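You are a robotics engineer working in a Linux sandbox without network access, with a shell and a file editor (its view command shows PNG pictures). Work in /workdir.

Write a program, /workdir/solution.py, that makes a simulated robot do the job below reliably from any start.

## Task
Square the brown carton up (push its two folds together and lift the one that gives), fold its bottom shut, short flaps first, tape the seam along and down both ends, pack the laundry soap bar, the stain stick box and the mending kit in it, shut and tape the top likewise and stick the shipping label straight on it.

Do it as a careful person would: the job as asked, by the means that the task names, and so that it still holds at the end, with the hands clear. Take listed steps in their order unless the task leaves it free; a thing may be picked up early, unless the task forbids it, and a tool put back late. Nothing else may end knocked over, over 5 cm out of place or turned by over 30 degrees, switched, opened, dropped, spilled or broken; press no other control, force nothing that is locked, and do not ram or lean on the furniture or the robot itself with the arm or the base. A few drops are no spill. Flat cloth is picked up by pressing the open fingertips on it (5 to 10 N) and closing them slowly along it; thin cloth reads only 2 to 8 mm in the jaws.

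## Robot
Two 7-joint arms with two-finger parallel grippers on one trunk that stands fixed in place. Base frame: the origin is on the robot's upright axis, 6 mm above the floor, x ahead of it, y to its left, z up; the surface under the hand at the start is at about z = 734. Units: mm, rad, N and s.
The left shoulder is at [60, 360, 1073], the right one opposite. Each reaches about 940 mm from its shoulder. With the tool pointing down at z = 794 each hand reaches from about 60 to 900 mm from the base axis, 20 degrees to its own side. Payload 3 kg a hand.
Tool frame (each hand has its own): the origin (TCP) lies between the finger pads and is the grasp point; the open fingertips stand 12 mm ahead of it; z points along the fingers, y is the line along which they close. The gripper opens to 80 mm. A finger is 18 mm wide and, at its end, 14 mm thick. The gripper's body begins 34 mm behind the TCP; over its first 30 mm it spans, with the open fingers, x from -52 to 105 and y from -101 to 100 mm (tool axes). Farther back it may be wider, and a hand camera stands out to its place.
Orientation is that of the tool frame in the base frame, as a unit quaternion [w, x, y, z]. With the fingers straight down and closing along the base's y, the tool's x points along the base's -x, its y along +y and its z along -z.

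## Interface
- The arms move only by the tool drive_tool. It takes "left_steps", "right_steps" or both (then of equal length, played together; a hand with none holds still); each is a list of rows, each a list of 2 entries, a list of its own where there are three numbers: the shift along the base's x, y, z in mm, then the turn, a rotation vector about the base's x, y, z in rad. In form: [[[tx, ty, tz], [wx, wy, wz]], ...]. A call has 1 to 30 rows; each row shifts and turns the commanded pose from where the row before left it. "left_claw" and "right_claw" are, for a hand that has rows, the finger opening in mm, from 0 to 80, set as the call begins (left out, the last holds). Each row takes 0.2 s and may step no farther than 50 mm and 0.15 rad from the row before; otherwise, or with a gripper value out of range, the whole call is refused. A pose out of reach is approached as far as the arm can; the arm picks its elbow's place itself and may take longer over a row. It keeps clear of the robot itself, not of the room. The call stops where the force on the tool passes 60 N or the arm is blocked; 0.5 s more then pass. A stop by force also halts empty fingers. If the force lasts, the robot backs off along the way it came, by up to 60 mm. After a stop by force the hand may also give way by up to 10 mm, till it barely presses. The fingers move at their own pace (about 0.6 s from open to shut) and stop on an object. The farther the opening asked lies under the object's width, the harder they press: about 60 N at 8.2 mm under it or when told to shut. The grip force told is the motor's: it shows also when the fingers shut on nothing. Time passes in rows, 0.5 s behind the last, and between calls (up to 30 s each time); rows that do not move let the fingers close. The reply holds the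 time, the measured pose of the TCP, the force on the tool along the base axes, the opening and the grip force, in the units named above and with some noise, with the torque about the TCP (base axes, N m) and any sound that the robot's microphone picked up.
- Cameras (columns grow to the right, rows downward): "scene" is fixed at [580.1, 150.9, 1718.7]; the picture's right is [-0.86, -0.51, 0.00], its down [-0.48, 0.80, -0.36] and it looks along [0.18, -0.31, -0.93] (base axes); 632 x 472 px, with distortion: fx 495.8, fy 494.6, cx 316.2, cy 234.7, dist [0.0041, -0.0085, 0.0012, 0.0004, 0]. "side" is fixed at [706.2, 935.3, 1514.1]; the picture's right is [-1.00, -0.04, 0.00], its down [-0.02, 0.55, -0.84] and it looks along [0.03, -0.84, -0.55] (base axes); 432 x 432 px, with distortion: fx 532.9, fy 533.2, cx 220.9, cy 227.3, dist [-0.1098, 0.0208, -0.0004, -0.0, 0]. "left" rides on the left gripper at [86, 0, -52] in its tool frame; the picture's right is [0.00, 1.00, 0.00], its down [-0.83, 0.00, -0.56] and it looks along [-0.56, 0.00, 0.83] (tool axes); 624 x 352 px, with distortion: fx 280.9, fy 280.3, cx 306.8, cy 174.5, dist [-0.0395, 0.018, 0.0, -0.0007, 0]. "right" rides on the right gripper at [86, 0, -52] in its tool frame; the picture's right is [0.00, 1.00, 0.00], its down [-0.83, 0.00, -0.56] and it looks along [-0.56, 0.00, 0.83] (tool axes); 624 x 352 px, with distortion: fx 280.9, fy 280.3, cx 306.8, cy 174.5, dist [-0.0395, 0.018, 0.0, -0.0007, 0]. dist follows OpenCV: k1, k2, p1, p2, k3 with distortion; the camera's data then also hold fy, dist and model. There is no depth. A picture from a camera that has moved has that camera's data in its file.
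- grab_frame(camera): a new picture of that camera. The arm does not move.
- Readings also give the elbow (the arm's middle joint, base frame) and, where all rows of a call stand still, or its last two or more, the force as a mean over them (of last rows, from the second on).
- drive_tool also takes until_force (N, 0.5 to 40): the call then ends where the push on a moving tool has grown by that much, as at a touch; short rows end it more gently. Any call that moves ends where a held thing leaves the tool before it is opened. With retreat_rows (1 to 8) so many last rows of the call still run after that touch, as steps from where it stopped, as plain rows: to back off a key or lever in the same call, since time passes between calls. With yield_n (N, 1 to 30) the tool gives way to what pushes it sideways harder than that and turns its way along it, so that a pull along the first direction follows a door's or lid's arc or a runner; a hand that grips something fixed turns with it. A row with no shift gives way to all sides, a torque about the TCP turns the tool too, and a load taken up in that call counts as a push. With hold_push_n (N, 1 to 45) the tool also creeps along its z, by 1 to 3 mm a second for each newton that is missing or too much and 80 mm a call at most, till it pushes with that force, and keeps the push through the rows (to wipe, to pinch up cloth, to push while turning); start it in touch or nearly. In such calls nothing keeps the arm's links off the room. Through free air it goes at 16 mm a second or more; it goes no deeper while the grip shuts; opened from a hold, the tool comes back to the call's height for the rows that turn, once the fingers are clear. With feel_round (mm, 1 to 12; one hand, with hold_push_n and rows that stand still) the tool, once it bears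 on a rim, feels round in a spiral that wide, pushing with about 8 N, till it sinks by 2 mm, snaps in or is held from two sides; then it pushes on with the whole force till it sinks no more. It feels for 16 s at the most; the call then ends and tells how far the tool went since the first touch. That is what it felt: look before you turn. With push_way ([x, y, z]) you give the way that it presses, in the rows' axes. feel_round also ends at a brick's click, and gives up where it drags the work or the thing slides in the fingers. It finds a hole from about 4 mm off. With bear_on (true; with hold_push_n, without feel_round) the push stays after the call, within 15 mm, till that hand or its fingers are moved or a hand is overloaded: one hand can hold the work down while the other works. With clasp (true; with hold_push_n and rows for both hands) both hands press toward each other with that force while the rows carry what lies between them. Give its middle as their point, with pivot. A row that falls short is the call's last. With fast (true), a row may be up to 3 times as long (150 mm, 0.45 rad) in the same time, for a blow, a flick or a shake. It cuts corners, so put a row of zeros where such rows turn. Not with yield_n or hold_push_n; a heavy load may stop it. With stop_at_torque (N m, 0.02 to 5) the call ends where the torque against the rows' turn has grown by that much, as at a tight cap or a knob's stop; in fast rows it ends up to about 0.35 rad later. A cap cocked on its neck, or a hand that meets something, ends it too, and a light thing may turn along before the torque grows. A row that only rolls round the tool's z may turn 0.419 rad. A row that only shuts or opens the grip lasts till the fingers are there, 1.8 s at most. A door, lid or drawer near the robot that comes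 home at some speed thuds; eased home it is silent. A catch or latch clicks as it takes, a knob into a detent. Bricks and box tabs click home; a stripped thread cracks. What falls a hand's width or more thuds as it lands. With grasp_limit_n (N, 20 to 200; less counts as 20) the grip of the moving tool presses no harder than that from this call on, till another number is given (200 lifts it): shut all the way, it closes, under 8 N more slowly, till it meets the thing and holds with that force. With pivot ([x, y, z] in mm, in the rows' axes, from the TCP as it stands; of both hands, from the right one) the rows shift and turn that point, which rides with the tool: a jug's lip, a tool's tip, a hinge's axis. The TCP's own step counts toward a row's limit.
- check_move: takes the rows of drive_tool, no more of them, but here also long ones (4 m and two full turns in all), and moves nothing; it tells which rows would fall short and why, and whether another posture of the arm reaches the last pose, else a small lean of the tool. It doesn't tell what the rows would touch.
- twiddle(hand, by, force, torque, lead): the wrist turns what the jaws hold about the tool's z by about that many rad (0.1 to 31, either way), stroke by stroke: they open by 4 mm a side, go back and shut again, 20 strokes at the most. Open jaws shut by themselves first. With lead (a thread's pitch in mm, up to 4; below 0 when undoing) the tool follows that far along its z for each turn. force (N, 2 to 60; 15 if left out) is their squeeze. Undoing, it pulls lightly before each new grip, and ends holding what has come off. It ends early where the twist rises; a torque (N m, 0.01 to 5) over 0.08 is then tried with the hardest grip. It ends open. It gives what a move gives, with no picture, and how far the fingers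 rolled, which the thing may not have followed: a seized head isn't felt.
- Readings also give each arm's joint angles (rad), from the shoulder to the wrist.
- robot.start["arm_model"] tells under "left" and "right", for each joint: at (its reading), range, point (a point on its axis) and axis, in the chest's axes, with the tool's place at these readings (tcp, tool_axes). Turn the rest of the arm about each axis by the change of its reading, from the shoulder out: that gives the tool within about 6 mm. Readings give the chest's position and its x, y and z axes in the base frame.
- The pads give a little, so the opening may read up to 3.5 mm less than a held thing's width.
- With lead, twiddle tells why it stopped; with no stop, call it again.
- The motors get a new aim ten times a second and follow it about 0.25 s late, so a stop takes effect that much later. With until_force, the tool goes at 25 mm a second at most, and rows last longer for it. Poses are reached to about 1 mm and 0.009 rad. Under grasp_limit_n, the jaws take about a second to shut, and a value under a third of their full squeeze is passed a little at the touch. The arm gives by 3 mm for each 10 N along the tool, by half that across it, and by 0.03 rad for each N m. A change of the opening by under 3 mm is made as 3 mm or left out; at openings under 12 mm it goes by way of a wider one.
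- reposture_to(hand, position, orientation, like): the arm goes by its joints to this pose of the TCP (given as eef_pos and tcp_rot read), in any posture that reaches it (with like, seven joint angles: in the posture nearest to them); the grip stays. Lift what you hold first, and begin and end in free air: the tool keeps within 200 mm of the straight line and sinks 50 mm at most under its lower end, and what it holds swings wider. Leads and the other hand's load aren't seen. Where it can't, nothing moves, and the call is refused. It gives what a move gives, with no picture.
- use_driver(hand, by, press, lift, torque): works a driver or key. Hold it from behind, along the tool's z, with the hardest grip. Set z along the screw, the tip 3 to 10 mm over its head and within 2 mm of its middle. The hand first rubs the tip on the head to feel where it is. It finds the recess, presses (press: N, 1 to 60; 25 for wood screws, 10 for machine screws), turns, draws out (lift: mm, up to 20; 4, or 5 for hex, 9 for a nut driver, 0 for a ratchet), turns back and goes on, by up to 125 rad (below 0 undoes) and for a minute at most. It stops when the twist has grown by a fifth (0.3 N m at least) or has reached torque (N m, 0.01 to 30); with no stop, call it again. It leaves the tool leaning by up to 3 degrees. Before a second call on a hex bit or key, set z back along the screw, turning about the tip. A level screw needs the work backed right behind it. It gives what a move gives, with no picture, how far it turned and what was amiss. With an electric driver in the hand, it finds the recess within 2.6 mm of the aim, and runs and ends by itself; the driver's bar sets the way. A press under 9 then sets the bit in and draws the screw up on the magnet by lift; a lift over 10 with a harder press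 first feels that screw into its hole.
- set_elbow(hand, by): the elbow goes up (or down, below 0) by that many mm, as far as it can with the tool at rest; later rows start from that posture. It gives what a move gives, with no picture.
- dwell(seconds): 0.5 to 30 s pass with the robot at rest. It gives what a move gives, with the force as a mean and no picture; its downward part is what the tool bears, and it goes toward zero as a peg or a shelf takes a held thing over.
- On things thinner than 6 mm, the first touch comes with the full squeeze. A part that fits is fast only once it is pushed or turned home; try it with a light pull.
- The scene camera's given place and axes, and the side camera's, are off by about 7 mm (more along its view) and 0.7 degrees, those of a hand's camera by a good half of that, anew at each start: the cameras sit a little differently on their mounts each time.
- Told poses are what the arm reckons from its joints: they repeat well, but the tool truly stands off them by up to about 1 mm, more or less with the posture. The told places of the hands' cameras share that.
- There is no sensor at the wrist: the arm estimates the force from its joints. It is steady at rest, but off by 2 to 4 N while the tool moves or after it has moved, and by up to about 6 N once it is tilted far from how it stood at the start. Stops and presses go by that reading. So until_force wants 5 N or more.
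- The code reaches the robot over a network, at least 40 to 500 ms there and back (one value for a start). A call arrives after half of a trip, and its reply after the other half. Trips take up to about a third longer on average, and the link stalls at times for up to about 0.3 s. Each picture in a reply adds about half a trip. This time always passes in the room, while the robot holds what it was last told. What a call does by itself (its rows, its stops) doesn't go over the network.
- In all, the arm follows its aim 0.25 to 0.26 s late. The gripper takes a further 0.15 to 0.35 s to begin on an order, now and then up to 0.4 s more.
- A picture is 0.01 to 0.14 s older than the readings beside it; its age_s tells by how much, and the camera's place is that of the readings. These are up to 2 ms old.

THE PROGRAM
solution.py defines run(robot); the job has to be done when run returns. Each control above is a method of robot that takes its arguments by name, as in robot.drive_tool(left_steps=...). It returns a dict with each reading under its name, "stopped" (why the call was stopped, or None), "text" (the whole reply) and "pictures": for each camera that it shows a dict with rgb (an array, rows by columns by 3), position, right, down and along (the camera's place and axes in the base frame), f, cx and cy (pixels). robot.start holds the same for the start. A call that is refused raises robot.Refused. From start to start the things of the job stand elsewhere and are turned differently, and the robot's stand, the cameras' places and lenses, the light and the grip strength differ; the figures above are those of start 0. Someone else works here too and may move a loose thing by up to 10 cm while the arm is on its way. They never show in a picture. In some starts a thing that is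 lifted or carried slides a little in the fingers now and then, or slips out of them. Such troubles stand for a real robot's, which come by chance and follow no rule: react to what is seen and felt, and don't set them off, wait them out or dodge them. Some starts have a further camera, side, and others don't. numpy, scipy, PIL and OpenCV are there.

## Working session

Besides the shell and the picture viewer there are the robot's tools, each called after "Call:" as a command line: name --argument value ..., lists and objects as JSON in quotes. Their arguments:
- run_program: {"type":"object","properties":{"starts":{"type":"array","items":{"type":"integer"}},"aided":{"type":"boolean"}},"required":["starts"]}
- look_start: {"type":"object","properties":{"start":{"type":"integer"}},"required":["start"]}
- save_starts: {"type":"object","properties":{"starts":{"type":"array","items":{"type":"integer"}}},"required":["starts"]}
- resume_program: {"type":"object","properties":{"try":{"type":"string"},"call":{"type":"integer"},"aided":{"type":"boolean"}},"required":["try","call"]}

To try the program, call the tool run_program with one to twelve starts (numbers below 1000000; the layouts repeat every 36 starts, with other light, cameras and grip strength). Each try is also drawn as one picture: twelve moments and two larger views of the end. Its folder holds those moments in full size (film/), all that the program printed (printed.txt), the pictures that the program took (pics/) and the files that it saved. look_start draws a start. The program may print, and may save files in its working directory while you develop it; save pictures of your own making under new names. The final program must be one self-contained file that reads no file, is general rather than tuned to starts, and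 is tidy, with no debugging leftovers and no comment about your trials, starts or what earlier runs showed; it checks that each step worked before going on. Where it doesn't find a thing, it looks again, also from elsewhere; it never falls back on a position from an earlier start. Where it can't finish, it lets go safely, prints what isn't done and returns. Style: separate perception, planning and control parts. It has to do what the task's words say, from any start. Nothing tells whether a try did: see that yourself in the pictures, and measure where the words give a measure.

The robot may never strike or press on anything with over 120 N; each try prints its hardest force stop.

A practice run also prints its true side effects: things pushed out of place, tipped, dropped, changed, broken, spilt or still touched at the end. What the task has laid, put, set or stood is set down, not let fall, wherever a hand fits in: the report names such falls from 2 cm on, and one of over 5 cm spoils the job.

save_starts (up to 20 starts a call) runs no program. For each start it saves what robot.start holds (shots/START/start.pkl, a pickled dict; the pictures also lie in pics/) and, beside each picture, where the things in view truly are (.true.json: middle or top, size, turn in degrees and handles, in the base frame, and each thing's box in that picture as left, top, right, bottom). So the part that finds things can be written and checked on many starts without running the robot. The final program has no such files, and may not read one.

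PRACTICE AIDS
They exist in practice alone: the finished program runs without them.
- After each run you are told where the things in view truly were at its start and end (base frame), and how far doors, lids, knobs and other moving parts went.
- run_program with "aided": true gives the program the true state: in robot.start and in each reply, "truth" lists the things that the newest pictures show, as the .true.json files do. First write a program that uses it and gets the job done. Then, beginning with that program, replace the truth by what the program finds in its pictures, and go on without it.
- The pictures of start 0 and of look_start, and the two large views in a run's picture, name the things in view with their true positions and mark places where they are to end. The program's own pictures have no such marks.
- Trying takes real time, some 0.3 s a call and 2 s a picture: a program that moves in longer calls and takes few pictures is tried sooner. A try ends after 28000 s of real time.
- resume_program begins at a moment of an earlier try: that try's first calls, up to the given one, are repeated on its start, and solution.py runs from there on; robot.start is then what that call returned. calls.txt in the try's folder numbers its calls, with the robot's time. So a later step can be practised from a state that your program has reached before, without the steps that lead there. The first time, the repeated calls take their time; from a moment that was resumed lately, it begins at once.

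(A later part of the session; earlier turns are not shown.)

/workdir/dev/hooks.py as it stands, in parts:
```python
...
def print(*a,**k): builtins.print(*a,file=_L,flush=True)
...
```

Call:
run_program --starts '[2048,2039,2042,2044,2046,2049]' --aided true

```text
start 2048: the program ran to its end; ended at 379 s after 140 calls; force stops 0; side effects: none; picture: runs/112_start2048/film.png
truly, at the start (base frame, mm): brown carton middle [676.0, -125.0, 743.0], turned -88.0 degrees; laundry soap bar middle [586.0, 95.0, 758.0], turned 59.0 degrees; brown carton inside top [632.0, -127.0, 830.0], turned -88.0 degrees; stain stick box middle [613.0, 233.0, 759.0], turned 38.0 degrees; mending kit middle [719.0, 127.0, 755.0], turned -109.0 degrees; shipping label middle [872.0, 177.0, 816.0], turned -120.0 degrees; brown carton back wall middle [683.0, -295.0, 753.0], turned to 178.0 degrees (shut 90.0, open 0.0); brown carton back bottom flap middle [589.0, -298.0, 753.0], turned to 0.0 degrees (shut 90.0, open 0.0); brown carton front bottom flap middle [582.0, -128.0, 743.0], turned to 0.0 degrees (shut 90.0, open 0.0); brown carton left wall middle [675.0, -90.0, 750.0], turned to 2.0 degrees (shut 90.0, open 0.0); brown carton back top flap middle [776.0, -291.0, 753.0], turned to 0.0 degrees (shut 90.0, open 0.0); brown carton left bottom flap middle [585.0, -93.0, 750.0], turned to 0.0 degrees (shut 90.0, open 0.0); brown carton front top flap middle [770.0, -121.0, 743.0], turned to 0.0 degrees (shut 90.0, open 0.0); brown carton left top flap middle [765.0, -86.0, 750.0], turned to 0.0 degrees (shut 90.0, open 0.0); label feeder middle [895.0, 163.0, 779.0], turned -120.0 degrees; blue tape gun middle [728.0, -505.0, 770.0], turned 8.0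 degrees
truly, at the end (base frame, mm): brown carton middle [670.0, -192.0, 878.0], turned -16.0 degrees; laundry soap bar middle [586.0, 95.0, 758.0], turned 59.0 degrees; brown carton inside top [694.0, -108.0, 922.0], turned -16.0 degrees; stain stick box middle [613.0, 233.0, 759.0], turned 38.0 degrees; mending kit middle [719.0, 127.0, 755.0], turned -109.0 degrees; shipping label middle [872.0, 177.0, 816.0], turned -120.0 degrees; brown carton right bottom flap middle [773.0, -129.0, 925.0], turned to 89.8 degrees (shut 90.0, open 0.0); brown carton front bottom flap middle [679.0, -158.0, 954.0], turned to 53.4 degrees (shut 90.0, open 0.0); brown carton right wall middle [814.0, -142.0, 878.0], turned to 87.7 degrees (shut 90.0, open 0.0); brown carton back bottom flap middle [714.0, -60.0, 954.0], turned to 53.4 degrees (shut 90.0, open 0.0); brown carton left bottom flap middle [621.0, -89.0, 923.0], turned to 92.0 degrees (shut 90.0, open 0.0); brown carton back wall middle [724.0, -26.0, 878.0], turned to 92.3 degrees (shut 90.0, open 0.0); brown carton front top flap middle [670.0, -191.0, 784.0], turned to 0.6 degrees (shut 90.0, open 0.0); brown carton left wall middle [580.0, -75.0, 878.0], turned to 87.7 degrees (shut 90.0, open 0.0); brown carton back top flap middle [723.0, -28.0, 784.0], turned to 1.5 degrees (shut 90.0, open 0.0); brown carton left top flap middle [580.0, -75.0, 788.0], turned to -0.0 degrees (shut 90.0, open 0.0)
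truly, parts that move: brown carton back wall turns from 90 (shut) to 0 (open) degrees: 178 at the start, 45 to 178 on the way, 92.3 at the end; brown carton back bottom flap turns from 90 (shut) to 0 (open) degrees: 0 at the start, 0 to 90.3 on the way, 53.4 at the end; brown carton front bottom flap turns from 90 (shut) to 0 (open) degrees: 0 at the start, 0 to 90.3 on the way, 53.4 at the end; brown carton left wall turns from 90 (shut) to 0 (open) degrees: 2 at the start, 2 to 135 on the way, 87.7 at the end; brown carton back top flap turns from 90 (shut) to 0 (open) degrees: 0 at the start, -0.4 to 1.5 on the way, 1.5 at the end; brown carton left bottom flap turns from 90 (shut) to 0 (open) degrees: 0 at the start, 0 to 153.5 on the way, 92 at the end; brown carton front top flap turns from 90 (shut) to 0 (open) degrees: 0 at the start, 0 to 1.5 on the way, 0.6 at the end; brown carton left top flap turns from 90 (shut) to 0 (open) degrees: 0 at the start, 0 to 0 on the way, -0 at the end
FAILED step 5 call 140: Missing the tape gun was not found sim 379s real 379s

start 2039: the program ran to its end; ended at 471 s after 171 calls; force stops 0; side effects: none; picture: runs/112_start2039/film.png
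truly, at the start (base frame, mm): brown carton middle [722.0, -29.0, 749.0], turned -89.0 degrees; laundry soap bar middle [685.0, 180.0, 764.0], turned 99.0 degrees; brown carton inside top [677.0, -30.0, 836.0], turned -89.0 degrees; stain stick box middle [727.0, 282.0, 765.0], turned 25.0 degrees; mending kit middle [770.0, 171.0, 761.0], turned -107.0 degrees; shipping label middle [902.0, 271.0, 822.0], turned -90.0 degrees; brown carton back bottom flap middle [631.0, -201.0, 759.0], turned to 0.0 degrees (shut 90.0, open 0.0); brown carton front bottom flap middle [628.0, -31.0, 749.0], turned to 0.0 degrees (shut 90.0, open 0.0); brown carton left bottom flap middle [631.0, 4.0, 756.0], turned to 0.0 degrees (shut 90.0, open 0.0); brown carton back wall middle [725.0, -199.0, 759.0], turned to 178.0 degrees (shut 90.0, open 0.0); brown carton left wall middle [721.0, 6.0, 756.0], turned to 2.0 degrees (shut 90.0, open 0.0); brown carton back top flap middle [819.0, -198.0, 759.0], turned to 0.0 degrees (shut 90.0, open 0.0); brown carton left top flap middle [811.0, 7.0, 756.0], turned to 0.0 degrees (shut 90.0, open 0.0); brown carton front top flap middle [816.0, -28.0, 749.0], turned to 0.0 degrees (shut 90.0, open 0.0)
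truly, at the end (base frame, mm): brown carton middle [626.0, -145.0, 884.0], turned -9.0 degrees; laundry soap bar middle [685.0, 180.0, 764.0], turned 99.0 degrees; brown carton inside top [640.0, -59.0, 928.0], turned -9.0 degrees; stain stick box middle [727.0, 282.0, 765.0], turned 25.0 degrees; mending kit middle [770.0, 171.0, 761.0], turned -107.0 degrees; shipping label middle [902.0, 271.0, 822.0], turned -90.0 degrees; brown carton front bottom flap middle [632.0, -110.0, 960.0], turned to 53.4 degrees (shut 90.0, open 0.0); brown carton right bottom flap middle [721.0, -70.0, 930.0], turned to 90.6 degrees (shut 90.0, open 0.0); brown carton back bottom flap middle [654.0, -8.0, 960.0], turned to 53.4 degrees (shut 90.0, open 0.0); brown carton left bottom flap middle [565.0, -49.0, 929.0], turned to 92.1 degrees (shut 90.0, open 0.0); brown carton back wall middle [659.0, 26.0, 884.0], turned to 92.3 degrees (shut 90.0, open 0.0); blue tape gun middle [811.0, -195.0, 797.0], turned -82.0 degrees; brown carton left wall middle [522.0, -41.0, 884.0], turned to 87.7 degrees (shut 90.0, open 0.0); brown carton front top flap middle [627.0, -145.0, 790.0], turned to 0.2 degrees (shut 90.0, open 0.0); brown carton back top flap middle [659.0, 26.0, 790.0], turned to 0.3 degrees (shut 90.0, open 0.0); brown carton left top flap middle [522.0, -41.0, 794.0], turned to -0.0 degrees (shut 90.0, open 0.0)
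truly, parts that move: brown carton back bottom flap turns from 90 (shut) to 0 (open) degrees: 0 at the start, -0.1 to 90.3 on the way, 53.4 at the end; brown carton front bottom flap turns from 90 (shut) to 0 (open) degrees: 0 at the start, -0.2 to 90.3 on the way, 53.4 at the end; brown carton left bottom flap turns from 90 (shut) to 0 (open) degrees: 0 at the start, 0 to 153.3 on the way, 92.1 at the end; brown carton back wall turns from 90 (shut) to 0 (open) degrees: 178 at the start, 45 to 178 on the way, 92.3 at the end; brown carton left wall turns from 90 (shut) to 0 (open) degrees: 2 at the start, 2 to 135 on the way, 87.7 at the end; brown carton back top flap turns from 90 (shut) to 0 (open) degrees: 0 at the start, -0.7 to 0.3 on the way, 0.3 at the end; brown carton left top flap turns from 90 (shut) to 0 (open) degrees: 0 at the start, 0 to 0 on the way, -0 at the end; brown carton front top flap turns from 90 (shut) to 0 (open) degrees: 0 at the start, 0 to 0.9 on the way, 0.2 at the end
FAILED step 5 call 171: Missing the tape gun was not found sim 470s real 460s

start 2042: the program ran to its end; ended at 402 s after 134 calls; force stops 0; side effects: none; picture: runs/112_start2042/film.png
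truly, at the start (base frame, mm): brown carton middle [672.0, -69.0, 745.0], turned -99.0 degrees; laundry soap bar middle [589.0, 138.0, 760.0], turned -122.0 degrees; brown carton inside top [628.0, -62.0, 832.0], turned -99.0 degrees; stain stick box middle [619.0, 234.0, 761.0], turned -3.0 degrees; mending kit middle [777.0, 165.0, 757.0], turned -111.0 degrees; shipping label middle [870.0, 146.0, 818.0], turned -96.0 degrees; brown carton back wall middle [646.0, -237.0, 755.0], turned to 178.0 degrees (shut 90.0, open 0.0); brown carton back bottom flap middle [553.0, -223.0, 755.0], turned to 0.0 degrees (shut 90.0, open 0.0); brown carton back top flap middle [738.0, -251.0, 755.0], turned to 0.0 degrees (shut 90.0, open 0.0); brown carton front bottom flap middle [579.0, -55.0, 745.0], turned to 0.0 degrees (shut 90.0, open 0.0); blue tape gun middle [727.0, -460.0, 772.0], turned 2.0 degrees; brown carton left wall middle [677.0, -34.0, 752.0], turned to 2.0 degrees (shut 90.0, open 0.0); brown carton left bottom flap middle [588.0, -21.0, 752.0], turned to 0.0 degrees (shut 90.0, open 0.0); brown carton front top flap middle [764.0, -84.0, 745.0], turned to 0.0 degrees (shut 90.0, open 0.0); brown carton left top flap middle [766.0, -48.0, 752.0], turned to 0.0 degrees (shut 90.0, open 0.0)
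truly, at the end (base frame, mm): brown carton middle [671.0, -143.0, 880.0], turned -11.0 degrees; laundry soap bar middle [589.0, 138.0, 760.0], turned -122.0 degrees; brown carton inside top [686.0, -58.0, 924.0], turned -11.0 degrees; stain stick box middle [619.0, 234.0, 761.0], turned -3.0 degrees; mending kit middle [777.0, 165.0, 757.0], turned -111.0 degrees; shipping label middle [870.0, 146.0, 818.0], turned -96.0 degrees; brown carton front bottom flap middle [677.0, -109.0, 956.0], turned to 53.4 degrees (shut 90.0, open 0.0); brown carton right bottom flap middle [767.0, -71.0, 926.0], turned to 90.7 degrees (shut 90.0, open 0.0); brown carton back bottom flap middle [702.0, -8.0, 956.0], turned to 53.4 degrees (shut 90.0, open 0.0); brown carton left bottom flap middle [612.0, -45.0, 927.0], turned to 89.7 degrees (shut 90.0, open 0.0); brown carton back wall middle [709.0, 26.0, 880.0], turned to 92.3 degrees (shut 90.0, open 0.0); brown carton left wall middle [570.0, -36.0, 880.0], turned to 87.7 degrees (shut 90.0, open 0.0); brown carton front top flap middle [671.0, -142.0, 786.0], turned to 1.3 degrees (shut 90.0, open 0.0); brown carton back top flap middle [709.0, 25.0, 786.0], turned to 1.5 degrees (shut 90.0, open 0.0); blue tape gun middle [955.0, -233.0, 793.0], turned 165.0 degrees; brown carton left top flap middle [570.0, -36.0, 790.0], turned to -0.0 degrees (shut 90.0, open 0.0)
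truly, parts that move: brown carton back wall turns from 90 (shut) to 0 (open) degrees: 178 at the start, 45 to 178 on the way, 92.3 at the end; brown carton back bottom flap turns from 90 (shut) to 0 (open) degrees: 0 at the start, -0.2 to 90.3 on the way, 53.4 at the end; brown carton back top flap turns from 90 (shut) to 0 (open) degrees: 0 at the start, 0 to 1.6 on the way, 1.5 at the end; brown carton front bottom flap turns from 90 (shut) to 0 (open) degrees: 0 at the start, -0.1 to 90.3 on the way, 53.4 at the end; brown carton left wall turns from 90 (shut) to 0 (open) degrees: 2 at the start, 2 to 135 on the way, 87.7 at the end; brown carton left bottom flap turns from 90 (shut) to 0 (open) degrees: 0 at the start, 0 to 149.2 on the way, 89.7 at the end; brown carton front top flap turns from 90 (shut) to 0 (open) degrees: 0 at the start, 0 to 2.4 on the way, 1.3 at the end; brown carton left top flap turns from 90 (shut) to 0 (open) degrees: 0 at the start, 0 to 0 on the way, -0 at the end
FAILED step 5 call 134: Failure no way was found to shift the tape gun sim 401s real 413s

start 2044: the program ran to its end; ended at 724 s after 291 calls; force stops 0; side effects: none; picture: runs/112_start2044/film.png
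truly, at the start (base frame, mm): brown carton middle [724.0, -103.0, 747.0], turned -95.0 degrees; laundry soap bar middle [517.0, 73.0, 762.0], turned 4.0 degrees; brown carton inside top [679.0, -99.0, 834.0], turned -95.0 degrees; stain stick box middle [634.0, 93.0, 763.0], turned -5.0 degrees; mending kit middle [662.0, 188.0, 759.0], turned 94.0 degrees; shipping label middle [800.0, 126.0, 821.0], turned -101.0 degrees; brown carton back bottom flap middle [615.0, -263.0, 757.0], turned to 0.0 degrees (shut 90.0, open 0.0); brown carton back wall middle [708.0, -272.0, 757.0], turned to 178.0 degrees (shut 90.0, open 0.0); brown carton front bottom flap middle [630.0, -94.0, 747.0], turned to 0.0 degrees (shut 90.0, open 0.0); brown carton left bottom flap middle [637.0, -60.0, 754.0], turned to 0.0 degrees (shut 90.0, open 0.0); brown carton left wall middle [727.0, -68.0, 754.0], turned to 2.0 degrees (shut 90.0, open 0.0); brown carton back top flap middle [802.0, -281.0, 757.0], turned to 0.0 degrees (shut 90.0, open 0.0); brown carton front top flap middle [817.0, -111.0, 747.0], turned to 0.0 degrees (shut 90.0, open 0.0); brown carton left top flap middle [817.0, -76.0, 754.0], turned to 0.0 degrees (shut 90.0, open 0.0); label feeder middle [826.0, 121.0, 783.0], turned -101.0 degrees; blue tape gun middle [691.0, -555.0, 774.0], turned -8.0 degrees
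truly, at the end (base frame, mm): brown carton middle [619.0, -164.0, 882.0], turned -10.0 degrees; laundry soap bar middle [517.0, 73.0, 762.0], turned 4.0 degrees; brown carton inside top [635.0, -79.0, 927.0], turned -10.0 degrees; stain stick box middle [634.0, 93.0, 763.0], turned -5.0 degrees; mending kit middle [662.0, 188.0, 759.0], turned 94.0 degrees; shipping label middle [800.0, 126.0, 821.0], turned -101.0 degrees; brown carton right bottom flap middle [716.0, -92.0, 929.0], turned to 89.9 degrees (shut 90.0, open 0.0); brown carton front bottom flap middle [625.0, -130.0, 958.0], turned to 53.4 degrees (shut 90.0, open 0.0); brown carton right wall middle [758.0, -102.0, 882.0], turned to 87.7 degrees (shut 90.0, open 0.0); brown carton back bottom flap middle [651.0, -29.0, 958.0], turned to 53.4 degrees (shut 90.0, open 0.0); blue tape gun middle [761.0, -309.0, 795.0], turned 168.0 degrees; brown carton left bottom flap middle [560.0, -67.0, 928.0], turned to 91.6 degrees (shut 90.0, open 0.0); brown carton front top flap middle [619.0, -164.0, 788.0], turned to 0.5 degrees (shut 90.0, open 0.0); brown carton back wall middle [657.0, 5.0, 882.0], turned to 92.3 degrees (shut 90.0, open 0.0); brown carton left wall middle [518.0, -57.0, 882.0], turned to 87.7 degrees (shut 90.0, open 0.0); brown carton back top flap middle [657.0, 5.0, 788.0], turned to 0.2 degrees (shut 90.0, open 0.0)
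truly, parts that move: brown carton back bottom flap turns from 90 (shut) to 0 (open) degrees: 0 at the start, 0 to 90.3 on the way, 53.4 at the end; brown carton back wall turns from 90 (shut) to 0 (open) degrees: 178 at the start, 45 to 178 on the way, 92.3 at the end; brown carton front bottom flap turns from 90 (shut) to 0 (open) degrees: 0 at the start, -0.3 to 90.3 on the way, 53.4 at the end; brown carton left bottom flap turns from 90 (shut) to 0 (open) degrees: 0 at the start, 0 to 152.7 on the way, 91.6 at the end; brown carton left wall turns from 90 (shut) to 0 (open) degrees: 2 at the start, 2 to 135 on the way, 87.7 at the end; brown carton back top flap turns from 90 (shut) to 0 (open) degrees: 0 at the start, -0.9 to 0.4 on the way, 0.2 at the end; brown carton front top flap turns from 90 (shut) to 0 (open) degrees: 0 at the start, 0 to 1.7 on the way, 0.5 at the end; brown carton left top flap turns from 90 (shut) to 0 (open) degrees: 0 at the start, 0 to 0 on the way, -0 at the end
FAILED step 5 call 291: Failure the tape gun could not be laid flat sim 724s real 675s

start 2046: the program ran to its end; ended at 460 s after 158 calls; force stops 0; side effects: none; picture: runs/112_start2046/film.png
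truly, at the start (base frame, mm): brown carton middle [711.0, -152.0, 733.0], turned -92.0 degrees; laundry soap bar middle [844.0, 24.0, 748.0], turned -6.0 degrees; brown carton inside top [667.0, -150.0, 820.0], turned -92.0 degrees; stain stick box middle [646.0, 148.0, 749.0], turned -60.0 degrees; mending kit middle [747.0, 41.0, 745.0], turned -99.0 degrees; shipping label middle [923.0, 127.0, 806.0], turned -78.0 degrees; brown carton back bottom flap middle [613.0, -319.0, 743.0], turned to 0.0 degrees (shut 90.0, open 0.0); brown carton right bottom flap middle [616.0, -354.0, 736.0], turned to -0.0 degrees (shut 90.0, open 0.0); brown carton front bottom flap middle [618.0, -149.0, 733.0], turned to 0.0 degrees (shut 90.0, open 0.0); brown carton left bottom flap middle [622.0, -114.0, 740.0], turned to 0.0 degrees (shut 90.0, open 0.0); brown carton back wall middle [707.0, -321.0, 743.0], turned to 178.0 degrees (shut 90.0, open 0.0); brown carton right wall middle [706.0, -357.0, 736.0], turned to 2.0 degrees (shut 90.0, open 0.0); brown carton left wall middle [712.0, -117.0, 740.0], turned to 2.0 degrees (shut 90.0, open 0.0); brown carton back top flap middle [801.0, -324.0, 743.0], turned to 0.0 degrees (shut 90.0, open 0.0); brown carton right top flap middle [796.0, -359.0, 736.0], turned to -0.0 degrees (shut 90.0, open 0.0)
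truly, at the end (base frame, mm): brown carton middle [684.0, -197.0, 868.0], turned -15.0 degrees; laundry soap bar middle [844.0, 24.0, 748.0], turned -6.0 degrees; brown carton inside top [708.0, -114.0, 912.0], turned -15.0 degrees; stain stick box middle [646.0, 148.0, 749.0], turned -60.0 degrees; mending kit middle [747.0, 41.0, 745.0], turned -99.0 degrees; shipping label middle [923.0, 127.0, 806.0], turned -78.0 degrees; brown carton right bottom flap middle [787.0, -134.0, 913.0], turned to 91.7 degrees (shut 90.0, open 0.0); brown carton right wall middle [828.0, -147.0, 868.0], turned to 87.8 degrees (shut 90.0, open 0.0); brown carton front bottom flap middle [694.0, -164.0, 944.0], turned to 53.4 degrees (shut 90.0, open 0.0); blue tape gun middle [944.0, -452.0, 758.0], turned 164.0 degrees; brown carton right top flap middle [828.0, -147.0, 778.0], turned to 0.0 degrees (shut 90.0, open 0.0); brown carton back bottom flap middle [728.0, -65.0, 944.0], turned to 53.4 degrees (shut 90.0, open 0.0); brown carton front top flap middle [685.0, -196.0, 774.0], turned to 1.0 degrees (shut 90.0, open 0.0); brown carton left bottom flap middle [634.0, -95.0, 914.0], turned to 90.3 degrees (shut 90.0, open 0.0); brown carton back wall middle [737.0, -32.0, 868.0], turned to 92.2 degrees (shut 90.0, open 0.0); leaflet middle [1151.0, -207.0, 864.0], turned -84.0 degrees
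truly, parts that move: brown carton back bottom flap turns from 90 (shut) to 0 (open) degrees: 0 at the start, -0.2 to 90.3 on the way, 53.4 at the end; brown carton right bottom flap turns from 90 (shut) to 0 (open) degrees: -0 at the start, -0 to 152.4 on the way, 91.7 at the end; brown carton front bottom flap turns from 90 (shut) to 0 (open) degrees: 0 at the start, 0 to 90.3 on the way, 53.4 at the end; brown carton left bottom flap turns from 90 (shut) to 0 (open) degrees: 0 at the start, 0 to 150.2 on the way, 90.3 at the end; brown carton back wall turns from 90 (shut) to 0 (open) degrees: 178 at the start, 45 to 178 on the way, 92.2 at the end; brown carton right wall turns from 90 (shut) to 0 (open) degrees: 2 at the start, 2 to 135 on the way, 87.8 at the end; brown carton left wall turns from 90 (shut) to 0 (open) degrees: 2 at the start, 2 to 135 on the way, 87.8 at the end; brown carton back top flap turns from 90 (shut) to 0 (open) degrees: 0 at the start, 0 to 1.5 on the way, 1.3 at the end
FAILED step 5 call 158: Missing the tape gun was not found sim 459s real 474s

start 2049: the program ran to its end; ended at 393 s after 152 calls; force stops 0; side effects: none; picture: runs/112_start2049/film.png
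truly, at the start (base frame, mm): brown carton middle [562.0, -158.0, 740.0], turned -85.0 degrees; laundry soap bar middle [545.0, 27.0, 756.0], turned 19.0 degrees; brown carton inside top [518.0, -162.0, 827.0], turned -85.0 degrees; stain stick box middle [531.0, 114.0, 757.0], turned 163.0 degrees; mending kit middle [725.0, 34.0, 753.0], turned -87.0 degrees; shipping label middle [842.0, 82.0, 814.0], turned -95.0 degrees; brown carton back wall middle [578.0, -327.0, 750.0], turned to 178.0 degrees (shut 90.0, open 0.0); brown carton right wall middle [582.0, -362.0, 743.0], turned to 2.0 degrees (shut 90.0, open 0.0); brown carton back top flap middle [672.0, -318.0, 750.0], turned to 0.0 degrees (shut 90.0, open 0.0); brown carton back bottom flap middle [485.0, -336.0, 750.0], turned to 0.0 degrees (shut 90.0, open 0.0); brown carton right bottom flap middle [492.0, -370.0, 743.0], turned to -0.0 degrees (shut 90.0, open 0.0); brown carton front top flap middle [655.0, -149.0, 740.0], turned to 0.0 degrees (shut 90.0, open 0.0); brown carton left wall middle [559.0, -123.0, 747.0], turned to 2.0 degrees (shut 90.0, open 0.0); brown carton front bottom flap middle [469.0, -167.0, 740.0], turned to 0.0 degrees (shut 90.0, open 0.0); brown carton left top flap middle [648.0, -114.0, 747.0], turned to 0.0 degrees (shut 90.0, open 0.0); brown carton left bottom flap middle [469.0, -131.0, 747.0], turned to 0.0 degrees (shut 90.0, open 0.0)
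truly, at the end (base frame, mm): brown carton middle [639.0, -213.0, 875.0], turned -15.0 degrees; laundry soap bar middle [545.0, 27.0, 756.0], turned 19.0 degrees; brown carton inside top [662.0, -129.0, 920.0], turned -15.0 degrees; stain stick box middle [531.0, 114.0, 757.0], turned 163.0 degrees; mending kit middle [725.0, 34.0, 753.0], turned -87.0 degrees; shipping label middle [842.0, 82.0, 814.0], turned -95.0 degrees; brown carton back bottom flap middle [682.0, -81.0, 951.0], turned to 53.4 degrees (shut 90.0, open 0.0); brown carton right bottom flap middle [742.0, -149.0, 920.0], turned to 92.0 degrees (shut 90.0, open 0.0); brown carton back wall middle [691.0, -47.0, 875.0], turned to 92.3 degrees (shut 90.0, open 0.0); brown carton front bottom flap middle [648.0, -180.0, 951.0], turned to 53.4 degrees (shut 90.0, open 0.0); brown carton left bottom flap middle [589.0, -111.0, 921.0], turned to 91.1 degrees (shut 90.0, open 0.0); brown carton right wall middle [783.0, -162.0, 875.0], turned to 87.7 degrees (shut 90.0, open 0.0); brown carton left wall middle [548.0, -98.0, 875.0], turned to 87.7 degrees (shut 90.0, open 0.0); brown carton back top flap middle [691.0, -48.0, 781.0], turned to 0.9 degrees (shut 90.0, open 0.0); label feeder middle [868.0, 80.0, 776.0], turned -95.0 degrees; brown carton left top flap middle [548.0, -98.0, 785.0], turned to -0.0 degrees (shut 90.0, open 0.0)
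truly, parts that move: brown carton back wall turns from 90 (shut) to 0 (open) degrees: 178 at the start, 45 to 178 on the way, 92.3 at the end; brown carton right wall turns from 90 (shut) to 0 (open) degrees: 2 at the start, 2 to 135 on the way, 87.7 at the end; brown carton back top flap turns from 90 (shut) to 0 (open) degrees: 0 at the start, -0.2 to 0.9 on the way, 0.9 at the end; brown carton back bottom flap turns from 90 (shut) to 0 (open) degrees: 0 at the start, -0.4 to 90.3 on the way, 53.4 at the end; brown carton right bottom flap turns from 90 (shut) to 0 (open) degrees: -0 at the start, -0 to 153.4 on the way, 92 at the end; brown carton front top flap turns from 90 (shut) to 0 (open) degrees: 0 at the start, 0 to 1.6 on the way, 0.5 at the end; brown carton left wall turns from 90 (shut) to 0 (open) degrees: 2 at the start, 2 to 135 on the way, 87.7 at the end; brown carton front bottom flap turns from 90 (shut) to 0 (open) degrees: 0 at the start, -0.1 to 90.3 on the way, 53.4 at the end
FAILED step 5 call 152: Failure no way was found to shift the tape gun sim 393s real 414s
```

```bash
cd /workdir; for r in runs/112_*; do echo $r; awk '/DROP/,0' $r/log.txt | grep 'DROP\|find_fallen\|toppling\|dragging\|flipping\|!!' | cut -c1-70 | uniq -c | head -14; done; ./py - <<'EOF'
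import cv2,glob,numpy as np
ims=[]
for r in sorted(glob.glob('/workdir/runs/112_*')):
    im=cv2.imread(sorted(glob.glob(r+'/film/*.png'))[-1]); im=cv2.resize(im,(632,472))[:400,60:600].copy(); cv2.putText(im,r[-4:],(5,20),0,.7,(0,255,255),2); ims.append(im)
cv2.imwrite('/workdir/v/a.png',np.vstack([np.hstack(ims[:3]),np.hstack(ims[3:])]))
EOF
```

```text
runs/112_start2039
      1 DROP 0.2996887806053583
      1      find_fallen tape gun -> 746.9,-237.9,-133.1 
      1      find_fallen tape gun -> 750.0,-233.5,-135.4 
      7      find_fallen tape gun -> None 
      1   !! Missing the tape gun was not found
runs/112_start2042
      1 DROP 0.24118474739733683
      2      find_fallen tape gun -> None 
      1      find_fallen tape gun -> 1050.3,-228.5,-3.3 
      1      find_fallen tape gun -> 963.1,-207.4,164.6 
      1      dragging_gun -> None 
      1   !! Failure no way was found to shift the tape gun
      1     self.drag(name, self.planner.dragging_gun() if name == GUN else No
runs/112_start2044
      1 DROP 0.4918316334270433
      1      find_fallen tape gun -> 855.6,-196.5,-171.0 
      1      find_fallen tape gun -> 855.9,-195.6,-171.4 
      1      dragging_gun -> (648.0,-315.6,-171.4 12) 
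      6      find_fallen tape gun -> None 
      1      find_fallen tape gun -> 786.8,-289.0,-170.4 
      1      find_fallen tape gun -> 787.0,-287.2,-171.0 
      1      find_fallen tape gun -> 794.5,-348.6,-157.1 
      1      find_fallen tape gun -> 794.0,-346.6,-157.2 
      1      find_fallen tape gun -> 784.7,-293.9,-169.9 
      1      find_fallen tape gun -> 784.2,-292.9,-170.4 
      1      find_fallen tape gun -> 792.0,-355.2,-155.9 
      1      find_fallen tape gun -> 791.7,-353.6,-156.0 
      1      find_fallen tape gun -> 778.5,-306.0,-169.8 
runs/112_start2046
      1 DROP 0.6597834076037319
      6      find_fallen tape gun -> None 
      1      find_fallen tape gun -> 948.4,-447.8,165.4 
      1      find_fallen tape gun -> None 
      1   !! Missing the tape gun was not found
runs/112_start2048
      1 DROP 0.7296615774616498
      7      find_fallen tape gun -> None 
      1   !! Missing the tape gun was not found
runs/112_start2049
      1 DROP 0.7980136693040449
      2      find_fallen tape gun -> None 
      1      find_fallen tape gun -> 920.8,-133.7,-132.1 
      1      find_fallen tape gun -> 920.4,-134.0,-132.1 
      1      dragging_gun -> None 
      1   !! Failure no way was found to shift the tape gun
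      1     self.drag(GUN, self.planner.dragging_gun())
```

View /workdir/v/a.png

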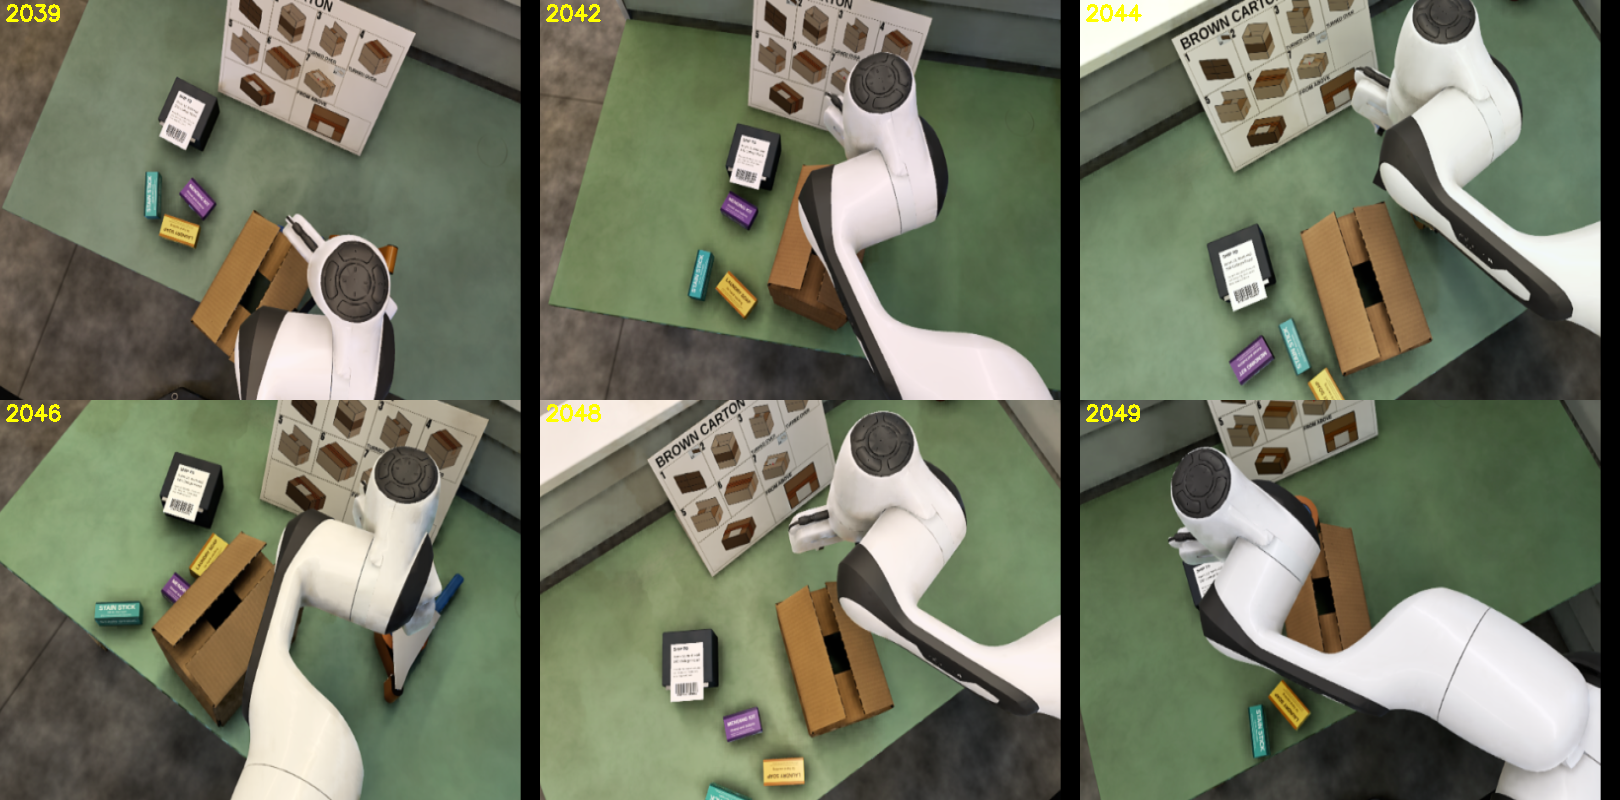

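```bash
cd /workdir && ./py - <<'EOF'
import cv2,glob,numpy as np,re
rows=[]
for r in sorted(glob.glob('/workdir/runs/112_*')):
    t=open(r+'/log.txt').read().split('DROP')[1]; ns=[int(n) for n in re.findall(r'\[(\d+)\] snap\S* PIC',t)]
    print(r[-4:],ns[:12],re.findall(r'tape:(\S+)',t)[:1],re.findall(r'tape:(\S+)',t)[-1:])
    pick=[ns[0],ns[1],ns[2],ns[-1]]; ims=[]
    for n in pick:
        im=cv2.resize(cv2.imread(f'{r}/v{n:03d}.png')[::-1,::-1],(416,235)); cv2.putText(im,f'{r[-4:]} {n}',(5,20),0,.6,(0,255,255),2); ims.append(im)
    rows.append(np.hstack(ims))
cv2.imwrite('/workdir/v/a.png',np.vstack(rows))
EOF
```

```text
2039 [139, 142, 145, 152, 155, 158, 161, 164, 167, 171] ['767,-257,834/-135/t90'] ['811,-195,797/-82/t90']
2042 [122, 125, 128, 131, 134] ['955,-233,793/165/t90'] ['955,-233,793/165/t90']
2044 [136, 139, 143, 156, 159, 162, 165, 168, 171, 174, 178, 181] ['857,-225,795/-171/t90'] ['761,-309,795/168/t90']
2046 [134, 137, 140, 143, 146, 149, 152, 155, 158] ['943,-435,758/167/t176'] ['944,-453,759/164/t174']
2048 [121, 124, 128, 131, 134, 137, 140] ['959,-466,769/-175/t176'] ['959,-466,769/-175/t176']
2049 [139, 142, 145, 149, 152] ['918,-135,768/-132'] ['918,-135,768/-132']
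```

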